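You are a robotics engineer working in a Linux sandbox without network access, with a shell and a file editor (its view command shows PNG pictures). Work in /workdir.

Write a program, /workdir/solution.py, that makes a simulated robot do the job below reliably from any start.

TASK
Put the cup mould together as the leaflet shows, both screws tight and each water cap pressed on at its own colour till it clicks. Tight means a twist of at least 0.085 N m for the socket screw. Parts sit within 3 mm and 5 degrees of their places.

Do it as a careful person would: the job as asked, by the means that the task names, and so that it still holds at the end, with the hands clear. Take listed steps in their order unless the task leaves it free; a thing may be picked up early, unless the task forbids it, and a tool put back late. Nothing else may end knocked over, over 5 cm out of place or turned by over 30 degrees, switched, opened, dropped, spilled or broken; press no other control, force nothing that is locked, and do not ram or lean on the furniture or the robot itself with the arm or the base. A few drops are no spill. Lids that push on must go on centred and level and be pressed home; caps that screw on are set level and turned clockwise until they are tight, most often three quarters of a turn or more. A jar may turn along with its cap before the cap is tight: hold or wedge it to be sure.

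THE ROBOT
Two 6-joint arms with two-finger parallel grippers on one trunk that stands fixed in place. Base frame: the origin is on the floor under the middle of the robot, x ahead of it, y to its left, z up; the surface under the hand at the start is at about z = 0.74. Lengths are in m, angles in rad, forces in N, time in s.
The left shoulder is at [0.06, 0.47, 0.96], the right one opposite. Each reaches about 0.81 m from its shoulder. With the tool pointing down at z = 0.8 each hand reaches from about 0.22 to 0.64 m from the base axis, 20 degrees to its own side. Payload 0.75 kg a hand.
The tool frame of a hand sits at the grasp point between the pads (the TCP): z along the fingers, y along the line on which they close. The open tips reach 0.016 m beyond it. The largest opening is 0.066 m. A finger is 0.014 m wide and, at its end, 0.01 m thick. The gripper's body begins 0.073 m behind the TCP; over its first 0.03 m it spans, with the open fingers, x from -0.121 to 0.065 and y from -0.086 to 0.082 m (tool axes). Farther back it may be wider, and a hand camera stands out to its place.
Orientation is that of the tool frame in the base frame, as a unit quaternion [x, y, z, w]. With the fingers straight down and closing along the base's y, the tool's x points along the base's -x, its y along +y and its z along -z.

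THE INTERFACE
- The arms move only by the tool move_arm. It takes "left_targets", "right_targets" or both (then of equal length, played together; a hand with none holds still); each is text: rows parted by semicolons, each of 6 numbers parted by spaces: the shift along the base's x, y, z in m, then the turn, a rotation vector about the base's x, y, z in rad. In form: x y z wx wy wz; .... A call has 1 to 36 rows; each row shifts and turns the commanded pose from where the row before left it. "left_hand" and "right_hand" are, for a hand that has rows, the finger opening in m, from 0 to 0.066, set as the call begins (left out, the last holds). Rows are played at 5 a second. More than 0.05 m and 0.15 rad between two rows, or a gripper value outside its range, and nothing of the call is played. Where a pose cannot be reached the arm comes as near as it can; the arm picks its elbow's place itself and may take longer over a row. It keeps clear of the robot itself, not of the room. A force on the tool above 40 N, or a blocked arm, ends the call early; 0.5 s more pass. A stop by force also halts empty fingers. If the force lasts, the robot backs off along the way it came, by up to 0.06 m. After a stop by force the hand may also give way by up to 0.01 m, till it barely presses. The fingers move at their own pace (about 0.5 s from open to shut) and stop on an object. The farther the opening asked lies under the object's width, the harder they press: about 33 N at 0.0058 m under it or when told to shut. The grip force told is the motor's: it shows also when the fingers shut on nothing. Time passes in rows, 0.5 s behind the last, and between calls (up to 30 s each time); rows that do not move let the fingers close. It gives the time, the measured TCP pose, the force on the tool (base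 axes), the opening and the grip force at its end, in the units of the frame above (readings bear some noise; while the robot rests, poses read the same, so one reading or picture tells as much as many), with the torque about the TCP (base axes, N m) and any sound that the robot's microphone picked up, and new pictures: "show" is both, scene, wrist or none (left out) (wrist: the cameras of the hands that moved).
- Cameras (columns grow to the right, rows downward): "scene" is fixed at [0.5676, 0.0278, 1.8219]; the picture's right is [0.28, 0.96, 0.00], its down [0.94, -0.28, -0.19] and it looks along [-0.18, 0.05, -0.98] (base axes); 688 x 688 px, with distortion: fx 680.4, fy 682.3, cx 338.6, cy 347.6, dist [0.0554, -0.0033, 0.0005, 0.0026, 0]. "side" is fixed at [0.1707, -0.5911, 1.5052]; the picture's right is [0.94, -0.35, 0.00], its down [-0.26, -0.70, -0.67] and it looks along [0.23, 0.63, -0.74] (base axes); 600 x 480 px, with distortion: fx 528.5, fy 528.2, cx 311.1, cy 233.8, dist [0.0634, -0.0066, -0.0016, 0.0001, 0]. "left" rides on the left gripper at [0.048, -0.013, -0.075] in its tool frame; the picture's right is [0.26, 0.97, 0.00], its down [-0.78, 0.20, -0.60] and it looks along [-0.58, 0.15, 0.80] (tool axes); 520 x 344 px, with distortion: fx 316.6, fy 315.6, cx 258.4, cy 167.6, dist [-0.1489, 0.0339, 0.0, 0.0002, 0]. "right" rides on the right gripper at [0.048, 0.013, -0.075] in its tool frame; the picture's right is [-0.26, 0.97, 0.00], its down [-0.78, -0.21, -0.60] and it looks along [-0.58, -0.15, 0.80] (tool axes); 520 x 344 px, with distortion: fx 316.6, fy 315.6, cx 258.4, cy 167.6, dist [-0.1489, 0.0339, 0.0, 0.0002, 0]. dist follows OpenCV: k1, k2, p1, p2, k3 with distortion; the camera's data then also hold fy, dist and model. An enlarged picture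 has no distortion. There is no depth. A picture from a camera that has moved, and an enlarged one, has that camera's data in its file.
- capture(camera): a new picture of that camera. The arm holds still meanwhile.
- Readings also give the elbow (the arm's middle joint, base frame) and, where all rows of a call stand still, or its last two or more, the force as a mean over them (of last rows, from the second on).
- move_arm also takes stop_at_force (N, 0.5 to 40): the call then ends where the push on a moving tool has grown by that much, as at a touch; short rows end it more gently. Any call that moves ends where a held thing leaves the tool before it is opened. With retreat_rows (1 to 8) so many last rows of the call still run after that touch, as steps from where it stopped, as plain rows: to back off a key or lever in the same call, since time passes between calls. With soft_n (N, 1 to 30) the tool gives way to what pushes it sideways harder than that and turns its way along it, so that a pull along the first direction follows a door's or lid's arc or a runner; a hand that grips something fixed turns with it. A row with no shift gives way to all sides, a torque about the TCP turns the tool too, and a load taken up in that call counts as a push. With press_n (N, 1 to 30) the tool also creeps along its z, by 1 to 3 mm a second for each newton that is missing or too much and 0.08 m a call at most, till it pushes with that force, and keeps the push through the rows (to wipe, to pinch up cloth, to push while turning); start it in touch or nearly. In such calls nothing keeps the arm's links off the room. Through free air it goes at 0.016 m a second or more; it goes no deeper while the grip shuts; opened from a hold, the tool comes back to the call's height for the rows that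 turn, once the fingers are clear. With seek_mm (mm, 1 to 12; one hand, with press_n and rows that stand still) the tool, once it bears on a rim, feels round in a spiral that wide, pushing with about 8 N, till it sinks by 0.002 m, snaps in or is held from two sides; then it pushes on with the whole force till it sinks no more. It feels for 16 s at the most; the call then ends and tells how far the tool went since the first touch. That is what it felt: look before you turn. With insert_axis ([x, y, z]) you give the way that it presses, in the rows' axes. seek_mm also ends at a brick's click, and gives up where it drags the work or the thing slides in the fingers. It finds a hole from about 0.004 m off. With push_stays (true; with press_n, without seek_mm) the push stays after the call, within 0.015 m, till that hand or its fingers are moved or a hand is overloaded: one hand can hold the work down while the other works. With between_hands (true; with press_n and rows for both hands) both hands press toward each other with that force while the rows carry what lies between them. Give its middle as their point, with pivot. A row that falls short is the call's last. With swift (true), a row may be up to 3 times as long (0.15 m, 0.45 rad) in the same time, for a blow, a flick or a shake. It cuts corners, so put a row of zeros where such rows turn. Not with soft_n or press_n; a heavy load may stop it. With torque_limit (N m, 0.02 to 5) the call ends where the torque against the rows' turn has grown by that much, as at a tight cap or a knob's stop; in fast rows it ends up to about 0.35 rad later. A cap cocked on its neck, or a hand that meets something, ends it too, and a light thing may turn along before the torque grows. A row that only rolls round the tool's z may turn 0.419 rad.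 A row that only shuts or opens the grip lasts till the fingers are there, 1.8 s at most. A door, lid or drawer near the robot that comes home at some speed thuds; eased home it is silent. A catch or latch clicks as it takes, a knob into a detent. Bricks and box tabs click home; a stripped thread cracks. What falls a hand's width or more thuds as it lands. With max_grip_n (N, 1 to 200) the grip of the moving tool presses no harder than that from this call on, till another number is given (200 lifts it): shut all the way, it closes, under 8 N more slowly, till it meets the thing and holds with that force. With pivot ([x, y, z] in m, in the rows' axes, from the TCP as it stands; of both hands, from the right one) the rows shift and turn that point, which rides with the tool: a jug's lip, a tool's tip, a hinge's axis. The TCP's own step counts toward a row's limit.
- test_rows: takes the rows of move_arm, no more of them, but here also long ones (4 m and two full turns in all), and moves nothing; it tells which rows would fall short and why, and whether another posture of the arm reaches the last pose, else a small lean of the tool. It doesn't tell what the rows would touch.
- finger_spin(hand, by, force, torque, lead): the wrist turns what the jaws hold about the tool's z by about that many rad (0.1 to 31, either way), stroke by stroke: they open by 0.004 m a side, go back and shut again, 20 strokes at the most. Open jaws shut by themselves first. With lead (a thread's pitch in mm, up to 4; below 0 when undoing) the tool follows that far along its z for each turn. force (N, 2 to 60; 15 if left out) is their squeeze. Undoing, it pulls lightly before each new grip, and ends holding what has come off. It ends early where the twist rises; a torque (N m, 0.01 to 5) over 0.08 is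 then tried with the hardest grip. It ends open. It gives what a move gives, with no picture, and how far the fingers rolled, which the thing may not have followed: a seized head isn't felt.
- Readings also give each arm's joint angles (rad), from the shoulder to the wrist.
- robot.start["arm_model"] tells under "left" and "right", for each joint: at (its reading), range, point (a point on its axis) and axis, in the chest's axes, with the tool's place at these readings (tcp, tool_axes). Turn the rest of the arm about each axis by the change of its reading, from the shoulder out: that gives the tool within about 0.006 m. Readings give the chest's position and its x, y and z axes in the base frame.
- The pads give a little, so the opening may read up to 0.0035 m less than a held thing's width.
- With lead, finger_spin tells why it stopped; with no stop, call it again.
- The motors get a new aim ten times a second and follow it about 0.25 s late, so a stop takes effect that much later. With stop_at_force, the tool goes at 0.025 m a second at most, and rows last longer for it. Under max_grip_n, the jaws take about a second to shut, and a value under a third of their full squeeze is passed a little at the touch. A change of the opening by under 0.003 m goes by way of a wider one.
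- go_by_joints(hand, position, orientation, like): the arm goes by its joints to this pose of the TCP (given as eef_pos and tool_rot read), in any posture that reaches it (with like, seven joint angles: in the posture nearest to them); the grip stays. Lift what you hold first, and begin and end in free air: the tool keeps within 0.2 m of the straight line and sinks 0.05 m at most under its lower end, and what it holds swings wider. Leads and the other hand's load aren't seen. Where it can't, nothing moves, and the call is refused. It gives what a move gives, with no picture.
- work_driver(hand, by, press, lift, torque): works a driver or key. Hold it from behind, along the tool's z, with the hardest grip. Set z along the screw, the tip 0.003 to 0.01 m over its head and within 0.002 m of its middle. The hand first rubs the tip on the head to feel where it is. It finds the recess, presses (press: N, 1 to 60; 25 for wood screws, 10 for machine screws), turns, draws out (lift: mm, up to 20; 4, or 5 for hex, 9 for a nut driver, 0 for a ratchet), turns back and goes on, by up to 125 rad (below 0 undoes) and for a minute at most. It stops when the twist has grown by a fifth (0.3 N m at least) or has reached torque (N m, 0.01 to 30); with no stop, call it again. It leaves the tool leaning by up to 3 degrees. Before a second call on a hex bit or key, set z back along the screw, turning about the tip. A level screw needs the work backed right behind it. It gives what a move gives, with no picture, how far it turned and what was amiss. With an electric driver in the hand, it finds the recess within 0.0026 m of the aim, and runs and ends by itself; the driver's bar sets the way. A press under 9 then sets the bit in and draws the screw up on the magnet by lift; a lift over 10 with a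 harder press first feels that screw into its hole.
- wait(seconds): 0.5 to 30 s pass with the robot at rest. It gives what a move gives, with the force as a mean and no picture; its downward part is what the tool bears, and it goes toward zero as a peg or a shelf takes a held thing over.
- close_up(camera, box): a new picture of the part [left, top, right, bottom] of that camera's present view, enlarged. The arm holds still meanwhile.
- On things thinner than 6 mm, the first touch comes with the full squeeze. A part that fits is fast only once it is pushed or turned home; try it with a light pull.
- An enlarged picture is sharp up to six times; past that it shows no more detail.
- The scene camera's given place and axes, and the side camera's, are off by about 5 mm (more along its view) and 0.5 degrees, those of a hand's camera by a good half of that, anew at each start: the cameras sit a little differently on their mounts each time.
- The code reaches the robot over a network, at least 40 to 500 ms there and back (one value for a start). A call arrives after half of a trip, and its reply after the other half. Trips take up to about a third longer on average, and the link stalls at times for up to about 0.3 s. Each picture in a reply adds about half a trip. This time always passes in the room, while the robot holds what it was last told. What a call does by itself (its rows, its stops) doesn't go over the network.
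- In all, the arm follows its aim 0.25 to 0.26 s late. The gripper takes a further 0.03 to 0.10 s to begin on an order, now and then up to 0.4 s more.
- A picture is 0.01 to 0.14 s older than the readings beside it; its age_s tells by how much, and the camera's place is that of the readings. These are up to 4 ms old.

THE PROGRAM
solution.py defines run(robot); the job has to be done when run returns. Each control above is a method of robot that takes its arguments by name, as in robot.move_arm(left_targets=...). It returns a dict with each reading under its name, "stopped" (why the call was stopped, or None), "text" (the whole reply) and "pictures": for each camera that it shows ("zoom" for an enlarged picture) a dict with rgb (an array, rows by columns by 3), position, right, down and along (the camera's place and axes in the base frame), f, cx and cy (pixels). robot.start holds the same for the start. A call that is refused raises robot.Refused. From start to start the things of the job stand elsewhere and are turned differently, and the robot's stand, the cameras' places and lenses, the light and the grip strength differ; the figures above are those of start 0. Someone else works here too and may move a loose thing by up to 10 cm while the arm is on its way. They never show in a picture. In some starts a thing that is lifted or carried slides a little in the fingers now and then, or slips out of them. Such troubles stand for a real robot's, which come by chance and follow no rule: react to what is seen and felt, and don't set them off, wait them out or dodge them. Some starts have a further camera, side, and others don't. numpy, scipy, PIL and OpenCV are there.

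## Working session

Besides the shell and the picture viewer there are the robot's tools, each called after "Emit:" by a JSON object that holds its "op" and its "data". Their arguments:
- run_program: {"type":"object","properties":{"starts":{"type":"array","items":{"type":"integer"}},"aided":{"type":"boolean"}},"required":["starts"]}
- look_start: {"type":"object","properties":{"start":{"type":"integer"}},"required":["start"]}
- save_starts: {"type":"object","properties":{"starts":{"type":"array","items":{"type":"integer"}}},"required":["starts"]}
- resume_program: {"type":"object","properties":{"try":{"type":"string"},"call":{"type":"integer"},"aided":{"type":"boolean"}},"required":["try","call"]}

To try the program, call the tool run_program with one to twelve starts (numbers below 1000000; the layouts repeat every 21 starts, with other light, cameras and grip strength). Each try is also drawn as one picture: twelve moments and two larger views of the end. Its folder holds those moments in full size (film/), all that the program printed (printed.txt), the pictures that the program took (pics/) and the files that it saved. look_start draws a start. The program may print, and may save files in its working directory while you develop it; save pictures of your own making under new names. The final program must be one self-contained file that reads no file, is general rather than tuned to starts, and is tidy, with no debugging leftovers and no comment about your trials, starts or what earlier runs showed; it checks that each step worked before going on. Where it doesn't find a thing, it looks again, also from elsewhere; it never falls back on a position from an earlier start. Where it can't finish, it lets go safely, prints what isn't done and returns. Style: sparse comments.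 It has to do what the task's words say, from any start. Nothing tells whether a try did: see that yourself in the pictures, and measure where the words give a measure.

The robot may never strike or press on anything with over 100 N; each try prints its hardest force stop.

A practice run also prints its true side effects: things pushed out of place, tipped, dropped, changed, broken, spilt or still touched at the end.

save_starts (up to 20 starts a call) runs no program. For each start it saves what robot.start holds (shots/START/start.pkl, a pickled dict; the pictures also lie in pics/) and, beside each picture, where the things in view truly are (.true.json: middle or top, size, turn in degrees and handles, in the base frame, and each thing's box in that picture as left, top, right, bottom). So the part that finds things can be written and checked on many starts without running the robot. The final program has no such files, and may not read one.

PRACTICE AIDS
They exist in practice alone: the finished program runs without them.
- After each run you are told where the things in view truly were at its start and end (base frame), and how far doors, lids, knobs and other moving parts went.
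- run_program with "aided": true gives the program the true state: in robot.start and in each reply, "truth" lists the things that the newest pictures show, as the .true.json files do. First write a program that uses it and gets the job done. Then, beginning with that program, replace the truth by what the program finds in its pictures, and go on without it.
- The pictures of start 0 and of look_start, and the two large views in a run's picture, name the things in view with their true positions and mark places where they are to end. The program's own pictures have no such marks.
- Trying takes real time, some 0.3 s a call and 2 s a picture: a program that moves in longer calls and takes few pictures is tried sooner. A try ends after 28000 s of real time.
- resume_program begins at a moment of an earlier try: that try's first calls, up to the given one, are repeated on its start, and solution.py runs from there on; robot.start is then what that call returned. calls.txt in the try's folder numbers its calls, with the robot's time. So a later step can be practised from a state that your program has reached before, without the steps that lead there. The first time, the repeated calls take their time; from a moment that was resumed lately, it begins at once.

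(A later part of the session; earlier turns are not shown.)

View /workdir/my/leaf.png

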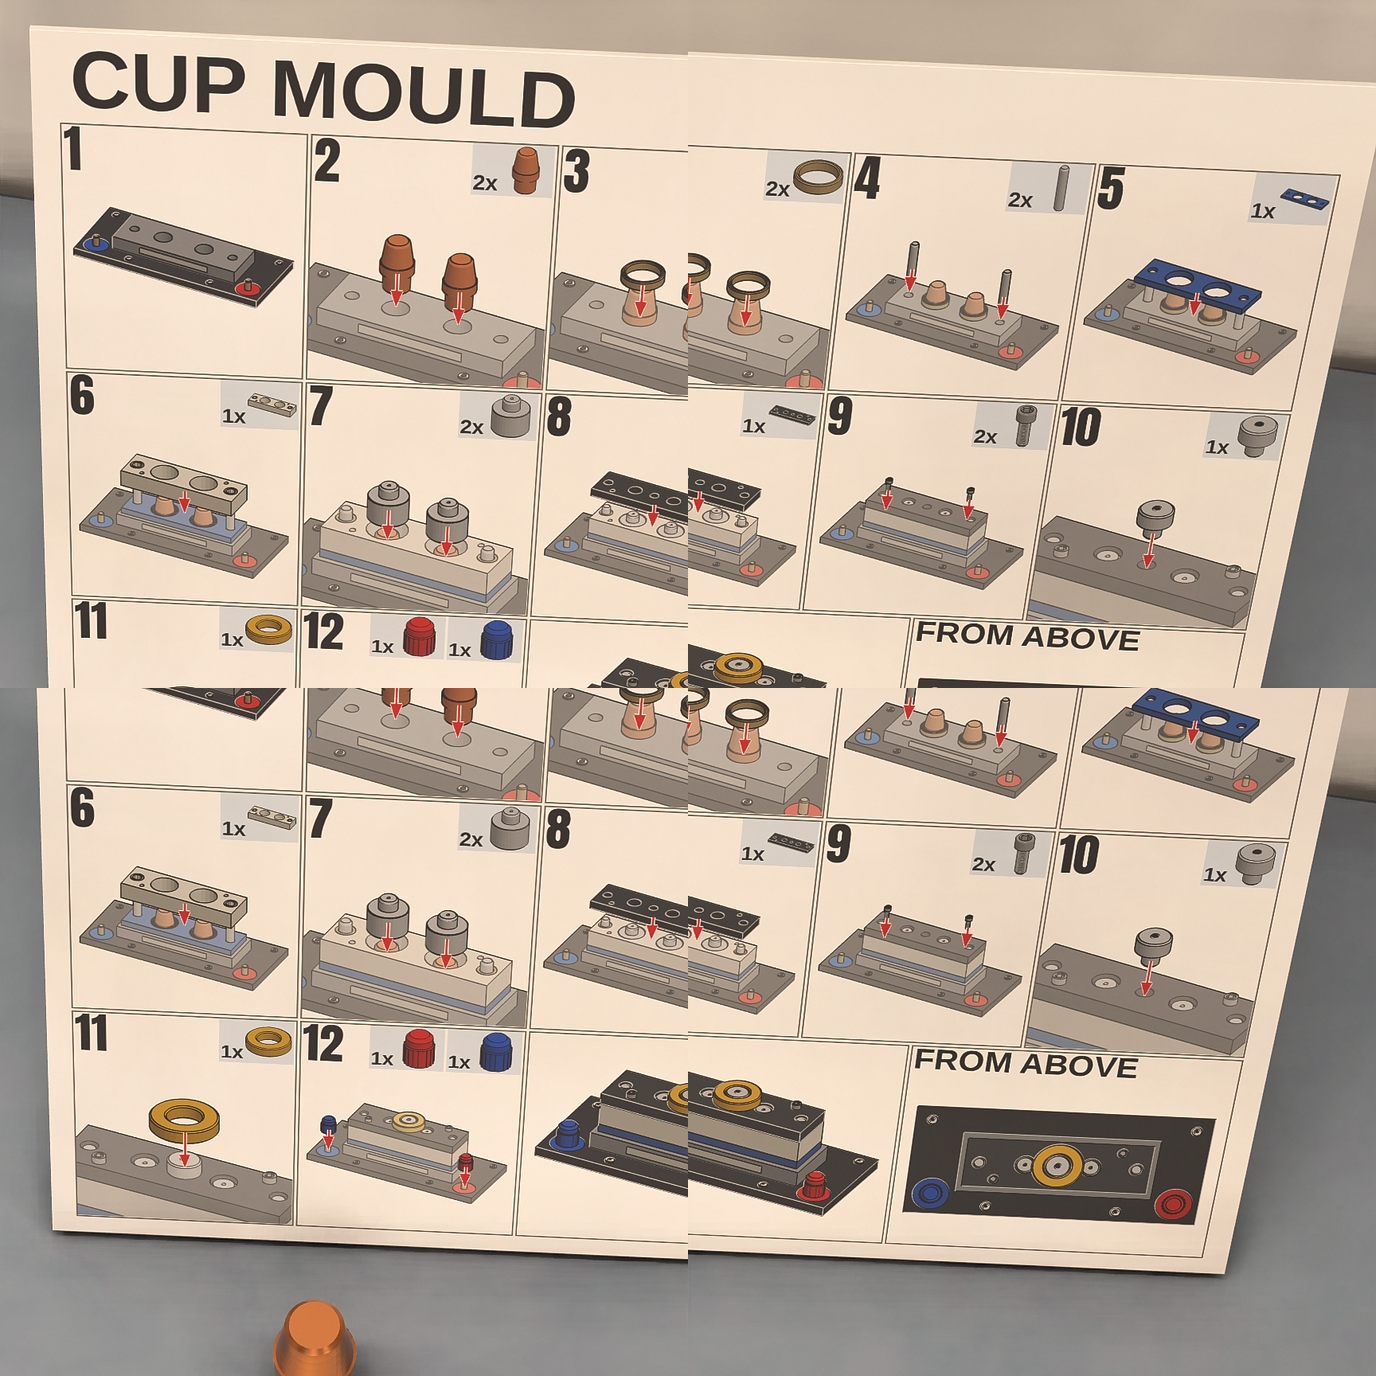

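View /workdir/my/fix.png

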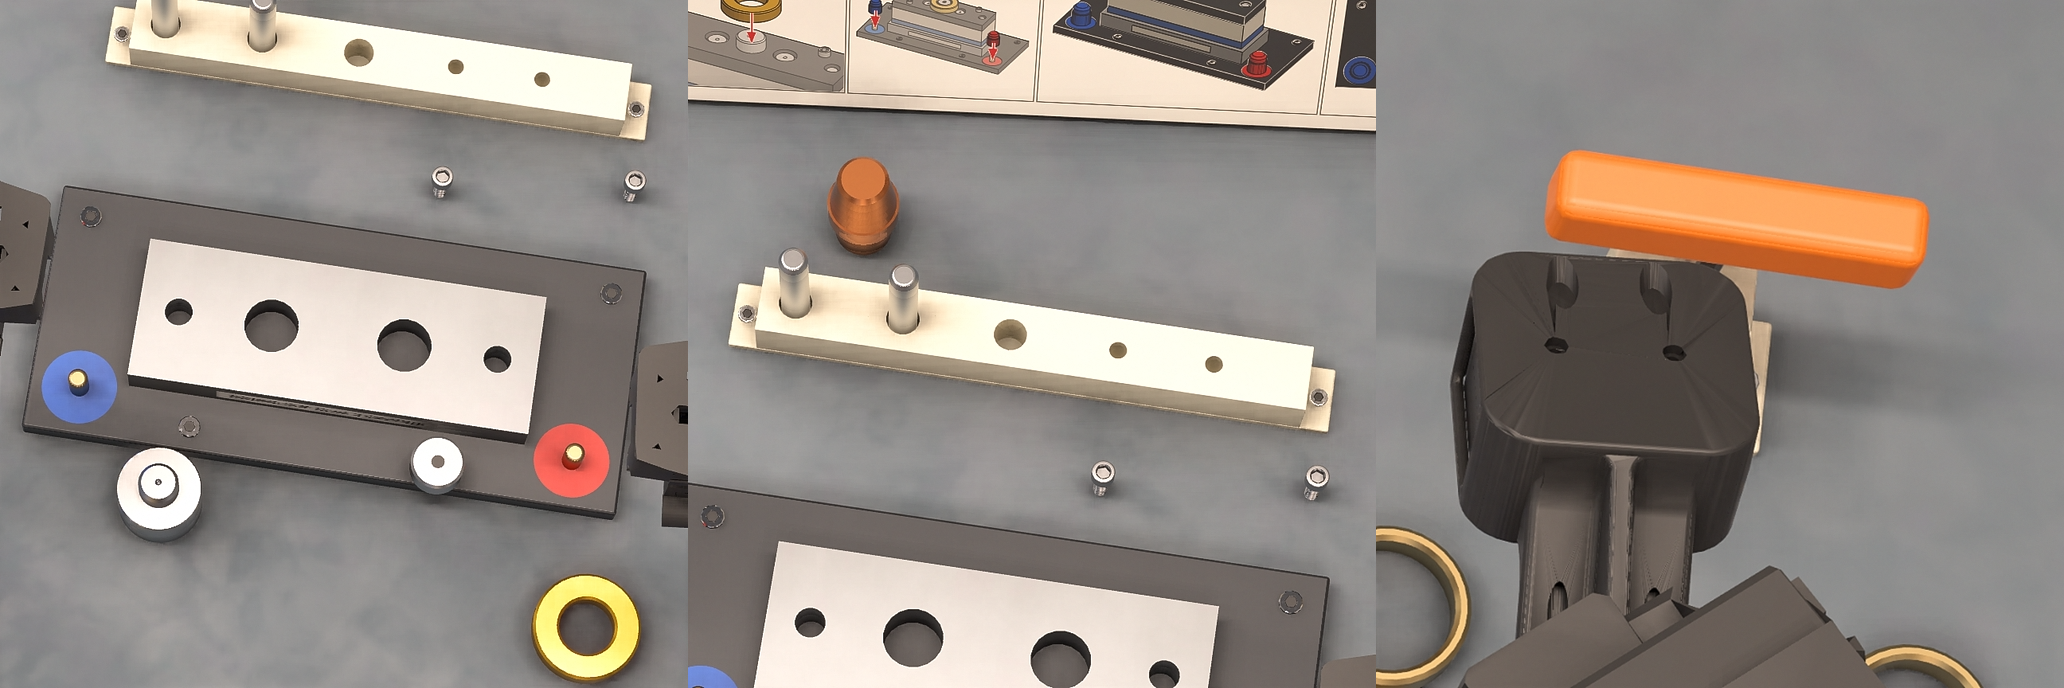

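View /workdir/runs/002_start4/film.png

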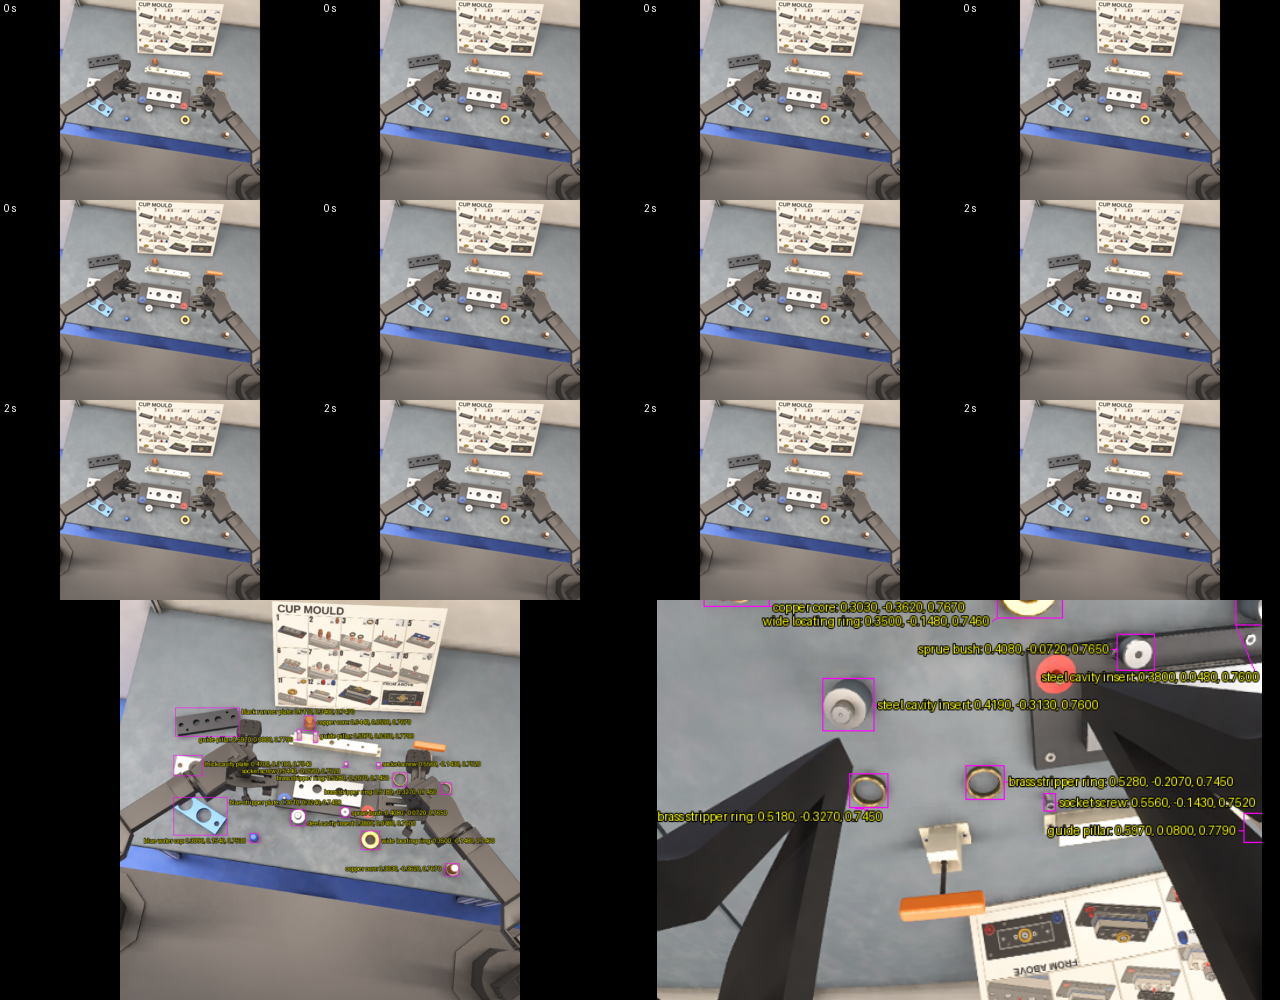

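```bash
cd /workdir; cat > solution.py <<'E'
import numpy as np, pickle
def proj(p,X):
    d=np.array(X)-p['position']; x=d@p['right']/(d@p['along']); y=d@p['down']/(d@p['along'])
    k=p['dist']; r2=x*x+y*y; s=1+k[0]*r2+k[1]*r2*r2
    return p['f']*x*s+p['cx'],p['fy']*y*s+p['cy']
def run(robot):
    s=robot.start
    print([k for k in s]); print(s['truth'] if len(str(s['truth']))<300 else str(s['truth'])[:600])
    r=robot.move_arm(left_targets=";".join(["-0.01 0.045 0.005 0 0 0"]*10),right_targets=";".join(["-0.012 -0.01 0.015 0 0 0"]*10),show="scene")
    print(r['text']); print(list(r['pictures']))
    out={}
    T=s['truth']
    if isinstance(T,dict): T=T['things']
    T=[(t['name'],t['centre']) for t in T]
    T+=[('key',[0.595,-0.27,0.79]),('base',[0.45,-0.02,0.77]),('red',[0.42,-0.12,0.76])]
    for i,(n,c) in enumerate(T):
        p=s['pictures']['scene']
        u,v=proj(p,c)
        h=100 if 'plate' in n or n=='base' else 70 if n=='key' else 45
        b=[int(max(0,u-h)),int(max(0,v-h)),int(min(687,u+h)),int(min(687,v+h))]
        try:
            r=robot.close_up(camera='scene',box=b)
            out[(i,n)]=(c,r['pictures']['zoom'])
        except robot.Refused as e: print(n,e)
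    pickle.dump(out,open('zooms.pkl','wb'))
E
```

```text
(no output)
```

Emit:
{"op": "run_program", "data": {"starts": [12], "aided": true}}

```text
start 12: the program ran to its end; ended at 5 s after 20 calls; force stops 0; side effects: none; picture: runs/003_start12/film.png
truly, at the start (base frame, m): blue stripper plate middle [0.342, 0.264, 0.745], turned 73.0 degrees; thick cavity plate middle [0.462, 0.247, 0.754], turned -79.0 degrees; black runner plate middle [0.623, 0.275, 0.747], turned -85.0 degrees; guide pillar middle [0.597, 0.08, 0.779], turned -90.0 degrees; copper core middle [0.481, -0.353, 0.767], turned 85.0 degrees; brass stripper ring middle [0.384, -0.191, 0.745], turned 77.0 degrees; steel cavity insert middle [0.471, -0.181, 0.76], turned -22.0 degrees; guide pillar middle [0.597, 0.035, 0.779], turned -90.0 degrees; copper core middle [0.657, -0.118, 0.767], turned 138.0 degrees; brass stripper ring middle [0.305, -0.198, 0.745], turned -114.0 degrees; steel cavity insert middle [0.399, -0.294, 0.76], turned -39.0 degrees; sprue bush middle [0.291, 0.134, 0.753], turned 134.0 degrees; wide locating ring middle [0.333, 0.006, 0.746], turned -166.0 degrees; socket screw middle [0.662, -0.06, 0.752], turned 62.0 degrees; socket screw middle [0.571, -0.123, 0.752], turned 136.0 degrees; blue water cap middle [0.389, 0.145, 0.753], turned -173.0 degrees
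truly, at the end (base frame, m): blue stripper plate middle [0.342, 0.264, 0.745], turned 73.0 degrees; thick cavity plate middle [0.462, 0.247, 0.754], turned -79.0 degrees; black runner plate middle [0.623, 0.275, 0.747], turned -85.0 degrees; guide pillar middle [0.597, 0.08, 0.779], turned -90.0 degrees; copper core middle [0.481, -0.353, 0.767], turned 85.0 degrees; brass stripper ring middle [0.384, -0.191, 0.745], turned 77.0 degrees; steel cavity insert middle [0.471, -0.181, 0.76], turned -22.0 degrees; guide pillar middle [0.597, 0.035, 0.779], turned -90.0 degrees; copper core middle [0.657, -0.118, 0.767], turned 138.0 degrees; brass stripper ring middle [0.305, -0.198, 0.745], turned -114.0 degrees; steel cavity insert middle [0.399, -0.294, 0.76], turned -39.0 degrees; sprue bush middle [0.291, 0.134, 0.753], turned 134.0 degrees; wide locating ring middle [0.333, 0.006, 0.746], turned -166.0 degrees; socket screw middle [0.662, -0.06, 0.752], turned 62.0 degrees; socket screw middle [0.571, -0.123, 0.752], turned 136.0 degrees; blue water cap middle [0.389, 0.145, 0.753], turned -173.0 degrees
['stopped', 'text', 't', 'left_eef_pos', 'left_tool_rot', 'left_contact_force', 'left_wrist_torque', 'left_gripper_width', 'left_gripper_force', 'left_joint angles', 'left_elbow', 'right_eef_pos', 'right_tool_rot', 'right_contact_force', 'right_wrist_torque', 'right_gripper_width', 'right_gripper_force', 'right_joint angles', 'right_elbow', 'chest position', 'chest axes', 'truth', 'pictures', 'arm_model']
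[{'name': 'blue stripper plate', 'centre': [0.342, 0.264, 0.745], 'size': [0.17, 0.052, 0.01], 'yaw': 73.0, 'tilt': 0, 'foot_top_z': [0.74, 0.75]}, {'name': 'thick cavity plate', 'centre': [0.462, 0.247, 0.754], 'size': [0.17, 0.052, 0.028], 'yaw': -79.0, 'tilt': 0, 'foot_top_z': [0.74, 0.768]}, {'name': 'black runner plate', 'centre': [0.623, 0.275, 0.747], 'size': [0.17, 0.052, 0.014], 'yaw': -85.0, 'tilt': 0, 'foot_top_z': [0.74, 0.754]}, {'name': 'guide pillar', 'centre': [0.597, 0.08, 0.779], 'size': [0.012, 0.012, 0.07], 'yaw': -90.0, 'tilt': 0, 'foot_top_z': [0.744, 0.814]}, {'name': 'c
t: 2.7
left_eef_pos: [0.2279, 0.5735, 1.0802]
left_tool_rot: [0.002, 1.0, -0.005, -0.006]
left_contact_force: [-3.4, -1.7, -4.2]
left_wrist_torque: [0.08, -0.15, 0.01]
left_gripper_width: 0.0662
left_gripper_force: 0.1
left_joint angles: [-0.555, -0.522, 0.0, 1.991, 0.003, 1.688, -0.559]
left_elbow: [-0.0205, 0.421, 1.2507]
right_eef_pos: [0.2065, -0.2392, 1.1532]
right_tool_rot: [-0.002, 1.0, -0.011, -0.007]
right_contact_force: [0.7, -0.4, -2.5]
right_wrist_torque: [0.11, -0.12, -0.02]
right_gripper_width: 0.0661
right_gripper_force: 0.0
right_joint angles: [1.005, -0.223, 0.0, 1.499, 0.0, 1.892, 1.002]
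right_elbow: [0.0549, -0.477, 1.2688]
left joints allow a turn about the tool's z of: [2.443, -3.491]
right joints allow a turn about the tool's z of: [1.92, -4.014]
chest position: [0.0001, -0.0001, 0.96]
chest axes: [[1.0, 0.0, 0.0], [0.0, 1.0, 0.0], [0.0, 0.0, 1.0]]
['scene']
```

```bash
cd /workdir; ls runs/003_start12; python3 -c "
import pickle,cv2,numpy as np
z=pickle.load(open('runs/003_start12/zooms.pkl','rb'))
ims=[]
for k,(c,p) in z.items():
    if k[0] in (7,8,9,10,14): continue
    im=cv2.resize(p['rgb'],(500,500),interpolation=cv2.INTER_AREA); cv2.putText(im,k[1],(5,20),0,.7,(255,255,0),2); ims.append(im)
print(len(ims))
ims=ims[:12]
cv2.imwrite('my/z.png',np.vstack([np.hstack(ims[i:i+4]) for i in (0,4,8)])[...,::-1])
"
```

```text
calls.txt
film
film.png
pics
printed.txt
solution.py
zooms.pkl
14
```

View /workdir/my/z.png

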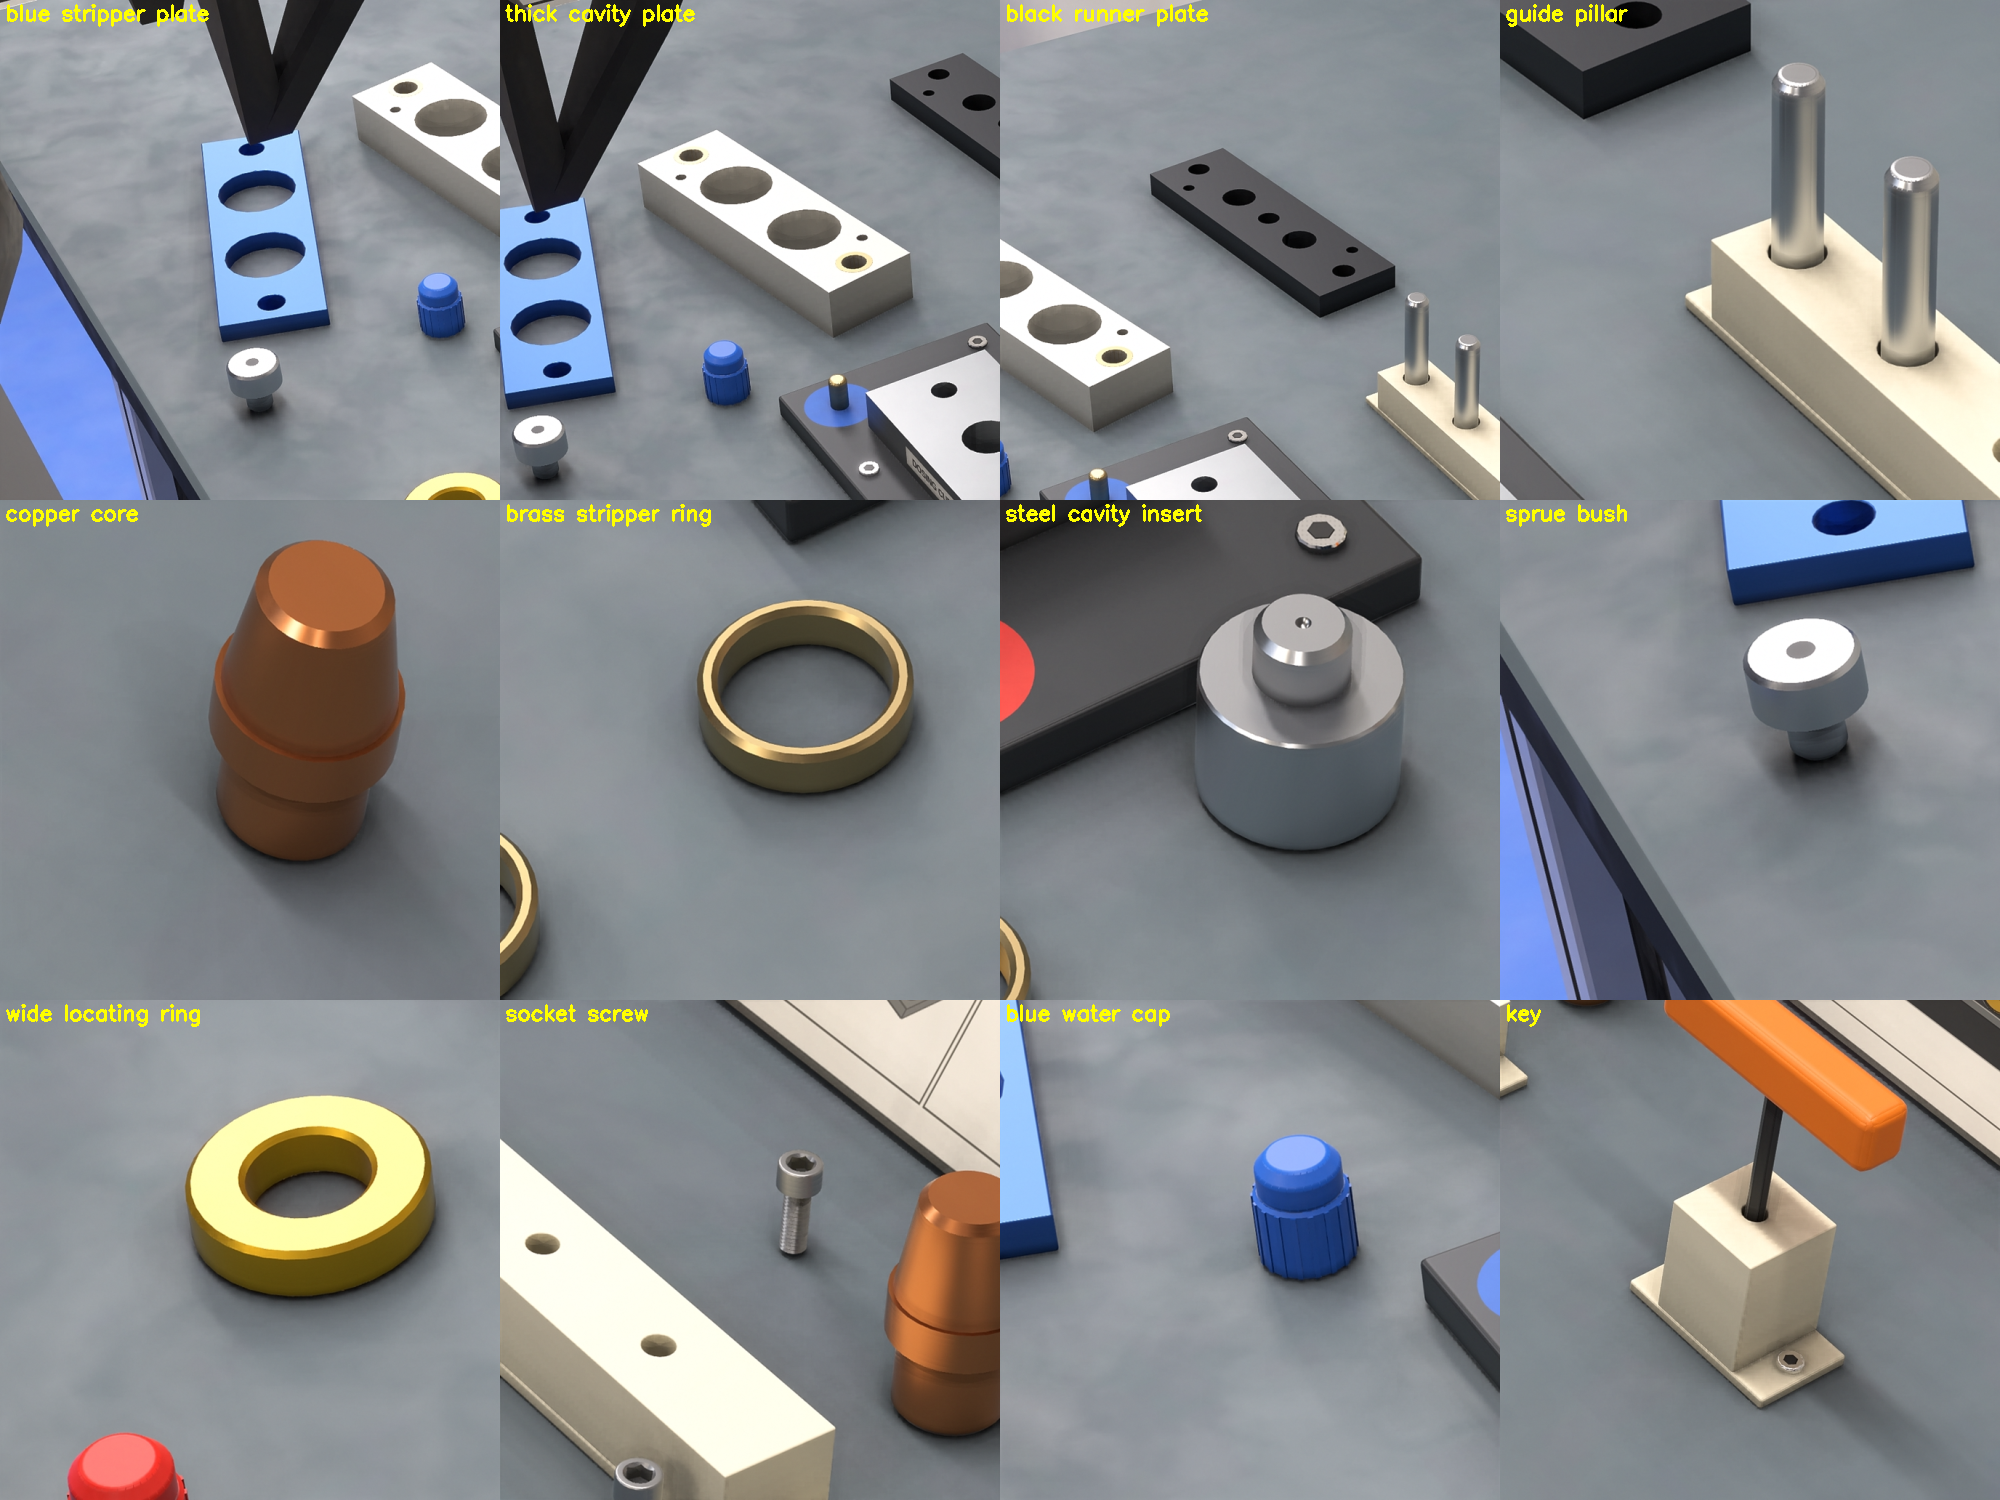

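```bash
cd /workdir; mkdir -p src; cat > src/exp_common.py <<'E'
import numpy as np, pickle
from scipy.spatial.transform import Rotation as Rot
np.set_printoptions(precision=4,suppress=True,linewidth=160)
LOG=[]
def proj(p,X):
    d=np.array(X)-p['position']; x=d@p['right']/(d@p['along']); y=d@p['down']/(d@p['along'])
    k=p['dist']; r2=x*x+y*y; s=1+k[0]*r2+k[1]*r2*r2
    return p['f']*x*s+p['cx'],p['fy']*y*s+p['cy']
def rows(R): return ";".join(" ".join(f"{v:.6f}" for v in r) for r in R)
DOWN=Rot.from_quat([0,1,0,0])
class Arm:
    def __init__(s,robot,side):
        s.r=robot; s.side=side; s.last=robot.start
        s.p=np.array(robot.start[side+'_eef_pos']); s.R=Rot.from_quat(robot.start[side+'_tool_rot'])
    def pos(s): return np.array(s.last[s.side+'_eef_pos'])
    def rot(s): return Rot.from_quat(s.last[s.side+'_tool_rot'])
    def send(s,R,hand=None,**k):
        k[s.side+'_targets']=rows(R)
        if hand is not None: k[s.side+'_hand']=hand
        s.last=s.r.move_arm(**k)
        for r in R:
            s.p=s.p+np.array(r[:3]); s.R=Rot.from_rotvec(r[3:])*s.R
        return s.last
    def go(s,p,R=None,step=0.04,tail=0,**k):
        R=s.R if R is None else R
        d=np.array(p)-s.p; w=(R*s.R.inv()).as_rotvec()
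        n=int(max(1,np.ceil(np.linalg.norm(d)/step),np.ceil(np.linalg.norm(w)/0.13)))
        return s.send([np.r_[d,w]/n]*n+[np.zeros(6)]*tail,**k)
    def err(s): return np.r_[(s.pos()-s.p)*1000,np.degrees((s.rot()*s.R.inv()).as_rotvec())].round(2)
    def force(s): return np.array(s.last[s.side+'_contact_force'])
def yaw(a,tx=0,ty=0): return Rot.from_euler('z',a,degrees=True)*Rot.from_rotvec(np.radians([tx,ty,0]))*DOWN
E
cat src/exp_common.py > solution.py; cat >> solution.py <<'E'
def run(robot):
    s=robot.start
    L=Arm(robot,'left'); R=Arm(robot,'right')
    L.go([0.2,0.55,1.1],yaw(0)); R.go([0.2,-0.5,1.1],yaw(0))
    out={}
    T=[(t['name'],t['centre']) for t in s['truth']]
    T+=[('key',[0.595,-0.22,0.79]),('base',[0.45,0.03,0.77]),('baseL',[0.45,0.09,0.77]),('baseR',[0.45,-0.03,0.77]),('rack',[0.6,0.04,0.77])]
    for i,(n,c) in enumerate(T):
        if i in (7,8,9,10,14): continue
        u,v=proj(s['pictures']['scene'],c)
        h=95 if n in('base','rack') else 65 if 'plate' in n  else 57
        b=[int(max(0,u-h)),int(max(0,v-h)),int(min(687,u+h)),int(min(687,v+h))]
        r=robot.close_up(camera='scene',box=b)
        out[(i,n)]=(c,r['pictures']['zoom'])
    pickle.dump(out,open('zooms.pkl','wb'))
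    L.go([0.45,0.08,0.9],yaw(0)); print('go',L.err(),L.force())
    for i in range(3):
        L.send([np.zeros(6)]); print('zero',L.err(),L.force())
    for ax in range(3):
        for sg in (1,1,1,1,1,1,-1,-1,-1,-1,-1,-1,-1,-1,-1,-1,-1,-1):
            d=np.zeros(6); d[ax]=sg*0.001
            p0=L.pos()
            L.send([d]); print(ax,sg,((L.pos()-p0)*1000).round(1),L.err(),L.force())
    print(L.last['text'])
E
```

```text
(no output)
```

Emit:
{"op": "run_program", "data": {"starts": [9], "aided": true}}

```text
start 9: the program ran to its end; ended at 58 s after 76 calls; force stops 0; side effects: none; picture: runs/004_start9/film.png
truly, at the start (base frame, m): blue stripper plate middle [0.274, 0.322, 0.745], turned -91.0 degrees; thick cavity plate middle [0.489, 0.255, 0.754], turned -90.0 degrees; black runner plate middle [0.506, 0.412, 0.747], turned -169.0 degrees; guide pillar middle [0.597, 0.13, 0.779], turned -90.0 degrees; copper core middle [0.655, -0.152, 0.767], turned -140.0 degrees; brass stripper ring middle [0.544, -0.068, 0.745], turned 150.0 degrees; steel cavity insert middle [0.414, -0.253, 0.76], turned -169.0 degrees; guide pillar middle [0.597, 0.085, 0.779], turned -90.0 degrees; copper core middle [0.504, -0.137, 0.767], turned 92.0 degrees; brass stripper ring middle [0.378, -0.061, 0.745], turned 53.0 degrees; steel cavity insert middle [0.31, -0.037, 0.76], turned 73.0 degrees; sprue bush middle [0.391, -0.164, 0.753], turned -53.0 degrees; wide locating ring middle [0.531, -0.284, 0.746], turned 88.0 degrees; socket screw middle [0.656, -0.076, 0.752], turned -54.0 degrees; socket screw middle [0.485, -0.189, 0.752], turned 89.0 degrees; blue water cap middle [0.394, 0.23, 0.753], turned 126.0 degrees
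truly, at the end (base frame, m): blue stripper plate middle [0.274, 0.322, 0.745], turned -91.0 degrees; thick cavity plate middle [0.489, 0.255, 0.754], turned -90.0 degrees; black runner plate middle [0.506, 0.412, 0.747], turned -169.0 degrees; guide pillar middle [0.597, 0.13, 0.779], turned -90.0 degrees; copper core middle [0.655, -0.152, 0.767], turned -140.0 degrees; brass stripper ring middle [0.544, -0.068, 0.745], turned 150.0 degrees; steel cavity insert middle [0.414, -0.253, 0.76], turned -169.0 degrees; guide pillar middle [0.597, 0.085, 0.779], turned -90.0 degrees; copper core middle [0.504, -0.137, 0.767], turned 92.0 degrees; brass stripper ring middle [0.378, -0.061, 0.745], turned 53.0 degrees; steel cavity insert middle [0.31, -0.037, 0.76], turned 73.0 degrees; sprue bush middle [0.391, -0.164, 0.753], turned -53.0 degrees; wide locating ring middle [0.531, -0.284, 0.746], turned 88.0 degrees; socket screw middle [0.656, -0.076, 0.752], turned -54.0 degrees; socket screw middle [0.485, -0.189, 0.752], turned 89.0 degrees; blue water cap middle [0.394, 0.23, 0.753], turned 126.0 degrees
 7.2 -1.6]
1 -1 [ 0.6 -0.6  2.5] [-0.5   3.9  -0.8  -0.    0.34  0.23] [-8.2  7.8 -0.8]
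1 -1 [ 0.2 -0.3  0.3] [-0.3   4.6  -0.5  -0.    0.34  0.23] [-7.4  8.2 -1.8]
1 -1 [ 0.  -1.4 -0.2] [-0.3   4.2  -0.7  -0.    0.34  0.23] [-7.7  7.7 -1.1]
1 -1 [ 0.  -1.2  0.1] [-0.3   4.   -0.6  -0.    0.34  0.23] [-8.4  8.  -1.5]
2 1 [-0.1  0.   0.1] [-0.4   4.   -1.5  -0.    0.34  0.23] [-5.4  5.9 -0.8]
2 1 [-0.3  0.3  0. ] [-0.7   4.3  -2.5   0.11  0.46  0.23] [-6.4  7.1 -1.4]
2 1 [ 0.7 -0.8  2.9] [ 0.    3.5  -0.6  -0.    0.23  0.23] [-8.1  8.  -1.3]
2 1 [0. 0. 0.] [ 0.    3.5  -1.6  -0.    0.23  0.23] [-5.   4.8 -0.4]
2 1 [-0.2  0.   1.2] [-0.2   3.5  -1.4   0.11  0.34  0.23] [-8.2  8.1 -1.1]
2 1 [-0.2  0.2  0.1] [-0.4   3.7  -2.3   0.11  0.46  0.23] [-6.4  7.3 -2.3]
2 -1 [0. 0. 0.] [-0.4   3.7  -1.3   0.11  0.46  0.23] [-4.1  3.2 -1. ]
2 -1 [ 0.1 -0.1  0. ] [-0.3   3.6  -0.3   0.11  0.46  0.23] [-2.5  1.8  0.5]
2 -1 [ 0.2 -0.3  0. ] [-0.1   3.3   0.7  -0.    0.34  0.23] [-0.4  2.2  1.4]
2 -1 [ 0.2 -0.2 -0.1] [ 0.1   3.1   1.6  -0.    0.23  0.23] [-1.7  2.   0.9]
2 -1 [ 0.6 -0.5 -0.3] [ 0.7   2.6   2.3  -0.23 -0.    0.23] [ 1.  -1.2  2. ]
2 -1 [ 0.3 -0.3 -0.2] [ 1.    2.3   3.1  -0.34 -0.    0.23] [ 1.9 -1.1  1.6]
2 -1 [-0.1  0.1 -0.2] [ 0.9   2.4   3.9  -0.23 -0.    0.23] [ 1.4 -1.1  2.9]
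2 -1 [ 0.1  0.  -1.6] [ 1.    2.4   3.3  -0.23 -0.    0.23] [ 2.3 -2.7  2.3]
2 -1 [-0.6  0.5 -1.7] [ 0.4   2.9   2.6  -0.11  0.11  0.23] [ 0.8 -0.8  1.9]
2 -1 [ 0.  -0.3 -0.8] [ 0.4   2.6   2.8  -0.23 -0.    0.23] [ 2.2 -1.9  3. ]
2 -1 [ 0.1 -0.1 -0.2] [ 0.5   2.5   3.6  -0.23 -0.    0.23] [ 2.  -1.1  3.1]
2 -1 [ 0.3 -0.4 -0.3] [ 0.8   2.1   4.3  -0.34 -0.11  0.11] [ 2.  -1.7  2. ]
t: 58.4
left_eef_pos: [0.4448, 0.0761, 0.8983]
left_tool_rot: [-0.001, 1.0, -0.003, 0.001]
left_contact_force: [2.0, -1.7, 2.0]
left_wrist_torque: [0.11, 0.12, 0.01]
left_gripper_width: 0.0662
left_gripper_force: 0.0
left_joint angles: [0.796, 0.771, 0.0, 0.916, 0.003, 1.449, 0.798]
left_elbow: [0.2358, 0.2888, 1.1335]
right_eef_pos: [0.1977, -0.5007, 1.1067]
right_tool_rot: [0.0, 1.0, 0.009, 0.002]
right_contact_force: [0.5, -0.4, 0.5]
right_wrist_torque: [-0.02, -0.02, 0.0]
right_gripper_width: 0.0659
right_gripper_force: 0.1
right_joint angles: [-0.243, -0.702, 0.0, 2.007, 0.017, 1.838, -0.239]
right_elbow: [-0.0828, -0.4347, 1.2258]
left joints allow a turn about the tool's z of: [3.84, -2.269]
chest position: [-0.0001, -0.0001, 0.96]
chest axes: [[1.0, 0.0, 0.0], [0.0, 1.0, 0.0], [0.0, 0.0, 1.0]]
```

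```bash
cd /workdir; head -40 runs/004_start9/printed.txt | cut -c1-100
```

```text
go [-2.5   2.9  -1.   -0.    0.46 -0.  ] [-7.5  6.8 -0.6]
zero [-2.    2.4  -0.9  -0.    0.46 -0.  ] [-6.5  7.  -1.1]
zero [-1.9   2.4  -0.9  -0.    0.46 -0.  ] [-6.7  5.9 -1.4]
zero [-1.9   2.3  -0.9  -0.    0.34 -0.  ] [-5.6  6.  -1.2]
0 1 [ 0.3 -0.3  0. ] [-2.6   2.   -0.9  -0.    0.34 -0.  ] [-7.8  8.5 -1.1]
0 1 [ 1.  -1.   0.5] [-2.6   1.   -0.4  -0.11  0.34 -0.  ] [-8.4  8.3 -2. ]
0 1 [ 0.7  0.1 -0.4] [-2.9   1.1  -0.8  -0.11  0.34  0.11] [-8.8  7.9 -2.5]
0 1 [0.7 0.1 0.4] [-3.2   1.2  -0.4  -0.11  0.34  0.11] [-8.7  8.3 -1.5]
0 1 [0.5 0.3 0.2] [-3.7   1.5  -0.2  -0.11  0.34  0.11] [-9.   8.6 -0.9]
0 1 [ 1.2 -0.9 -0.2] [-3.5   0.6  -0.4  -0.    0.34  0.11] [-8.6  8.5 -2.4]
0 -1 [0.4 0.3 0. ] [-2.1   0.9  -0.4  -0.    0.34  0.11] [-3.4  5.2 -0.4]
0 -1 [ 0.   0.  -0.1] [-1.1   0.9  -0.5  -0.    0.34  0.11] [ 1.9 -1.8  1.4]
0 -1 [-0.3  0.3 -1.4] [-0.4   1.2  -1.9  -0.    0.34  0.11] [ 4.6 -4.6  2.4]
0 -1 [-0.5  0.5 -2.1] [ 0.1   1.7  -4.    0.23  0.46  0.11] [ 5.5 -5.6  1.5]
0 -1 [-0.5  0.5 -1.5] [ 0.6   2.2  -5.5   0.34  0.57  0.11] [ 6.4 -5.5  1.8]
0 -1 [-0.6  0.6 -1.6] [ 1.    2.8  -7.1   0.46  0.69  0.23] [ 7.3 -5.6  1.7]
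0 -1 [-1.7  0.2 -2. ] [ 0.3   3.   -9.1   0.57  0.92  0.23] [ 9.1 -8.9  0.6]
0 -1 [-0.6  0.5 -1.5] [  0.7    3.5  -10.6    0.69   1.15   0.23] [ 8.6 -9.5 -0.4]
0 -1 [-1.4  0.5 -2.4] [  0.3    4.   -13.     0.92   1.26   0.23] [ 8.2 -8.1 -0.7]
0 -1 [-1.1  0.4  0.3] [  0.2    4.4  -12.7    0.92   1.26   0.23] [ 10.4 -10.8  -0.6]
0 -1 [-1.  -0.5  0.2] [  0.2    3.9  -12.5    0.92   1.26   0.23] [10.2 -9.3 -0.7]
0 -1 [-1.1  0.4  0.3] [  0.1    4.3  -12.2    0.92   1.26   0.23] [ 9.5 -9.7 -0.2]
1 1 [-0.4  0.2  0.1] [ -0.3    3.5  -12.1    0.92   1.26   0.23] [10.3 -9.6  0. ]
1 1 [-0.5  0.6 -0.1] [ -0.8    3.1  -12.2    0.92   1.26   0.23] [10.1 -9.9 -1. ]
1 1 [-0.1  0.1  0. ] [ -0.9    2.2  -12.2    0.92   1.26   0.23] [10.7 -9.3  0.3]
1 1 [-0.7  0.7  0. ] [ -1.6    1.9  -12.2    0.92   1.15   0.23] [ 10.1 -10.1   0.5]
1 1 [0.  0.1 0.2] [ -1.6    1.   -12.     0.92   1.15   0.23] [  8.9 -10.    0.1]
1 1 [-1.   1.2 -0.8] [ -2.6    1.2  -12.8    0.92   1.26   0.23] [  9.8 -10.3  -0.5]
1 -1 [0.  0.  0.2] [ -2.6    2.2  -12.6    0.92   1.26   0.23] [ 2.1 -2.  -1.9]
1 -1 [ 0.2 -0.3  0.4] [ -2.4    2.9  -12.2    0.92   1.15   0.23] [-2.   1.8 -4. ]
1 -1 [ 0.1 -0.1  0.4] [ -2.3    3.8  -11.8    0.8    1.15   0.23] [-1.4  2.2 -3.1]
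1 -1 [ 0.8 -0.8  2.3] [-1.5   4.   -9.5   0.69  0.92  0.23] [-4.   3.3 -3. ]
1 -1 [ 0.4 -0.4  0.8] [-1.1   4.6  -8.7   0.57  0.92  0.23] [-3.4  4.4 -1.9]
1 -1 [-0.2 -0.8  1.4] [-1.3   4.8  -7.3   0.46  0.69  0.23] [-4.2  4.6 -2.9]
1 -1 [ 0.4 -1.3  2.2] [-0.9   4.5  -5.1   0.23  0.57  0.23] [-5.8  6.8 -2.6]
1 -1 [-0.2 -2.   1.8] [-1.1   3.5  -3.3   0.23  0.46  0.23] [-7.2  7.2 -1.6]
1 -1 [ 0.6 -0.6  2.5] [-0.5   3.9  -0.8  -0.    0.34  0.23] [-8.2  7.8 -0.8]
1 -1 [ 0.2 -0.3  0.3] [-0.3   4.6  -0.5  -0.    0.34  0.23] [-7.4  8.2 -1.8]
1 -1 [ 0.  -1.4 -0.2] [-0.3   4.2  -0.7  -0.    0.34  0.23] [-7.7  7.7 -1.1]
1 -1 [ 0.  -1.2  0.1] [-0.3   4.   -0.6  -0.    0.34  0.23] [-8.4  8.  -1.5]
```

```bash
cd /workdir; mkdir -p dev; cat > dev/meas.py <<'E'
import pickle,cv2,numpy as np
def P(p,X):
    d=X-p['position']; z=d@p['along']
    return np.stack([p['f']*(d@p['right'])/z+p['cx'],p['f']*(d@p['down'])/z+p['cy']],-1)
def rect(p,c,z,yaw,hx,hy,s):
    a=np.radians(yaw); ex=np.array([np.cos(a),np.sin(a),0]); ey=np.array([-np.sin(a),np.cos(a),0])
    u,v=np.meshgrid(np.arange(-hx*s,hx*s+1)/s,np.arange(hy*s,-hy*s-1,-1)/s)
    X=np.array([c[0],c[1],z])+(u[...,None]*ex+v[...,None]*ey)/1000
    m=P(p,X).astype(np.float32)
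    return cv2.remap(p['rgb'],m[...,0],m[...,1],cv2.INTER_CUBIC)
def ticks(im,hx,hy,s):
    im=im.copy()
    for x in range(-int(hx//10)*10,hx+1,10):
        u=int((x+hx)*s); cv2.line(im,(u,0),(u,8),(255,255,0),1); cv2.putText(im,str(x),(u-10,22),0,.4,(255,255,0),1)
    for y in range(-int(hy//10)*10,hy+1,10):
        v=int((hy-y)*s); cv2.line(im,(0,v),(8,v),(255,255,0),1); cv2.putText(im,str(y),(10,v+4),0,.4,(255,255,0),1)
    return im
if __name__=='__main__':
    z=pickle.load(open('runs/004_start9/zooms.pkl','rb'))
    z={k[1]:v for k,v in z.items()}
    ims=[]
    for n,top,yaw in (('blue stripper plate',.75,-91),('thick cavity plate',.768,-90),('black runner plate',.754,-169)):
        c,p=z[n]; ims.append(ticks(rect(p,c,top,yaw,100,40,5),100,40,5))
    a=np.vstack(ims)
    c,p=z['base']; b=ticks(rect(p,[.45,.03],.772,-90,150,70,3.33),150,70,3.33)
    c,p=z['rack']; r=ticks(rect(p,[.597,.04],.76,-90,150,40,3.33),150,40,3.33)
    c,p=z['key']; k=ticks(rect(p,[.597,-.22],.84,-90,150,60,3.33),150,60,3.33)
    b=np.vstack([b,r,k]); out=np.zeros((max(a.shape[0],b.shape[0]),a.shape[1]+b.shape[1],3),np.uint8)
    out[:a.shape[0],:a.shape[1]]=a; out[:b.shape[0],a.shape[1]:]=b
    cv2.imwrite('my/r.png',out[...,::-1])
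E
python3 dev/meas.py
```

```text
(no output)
```

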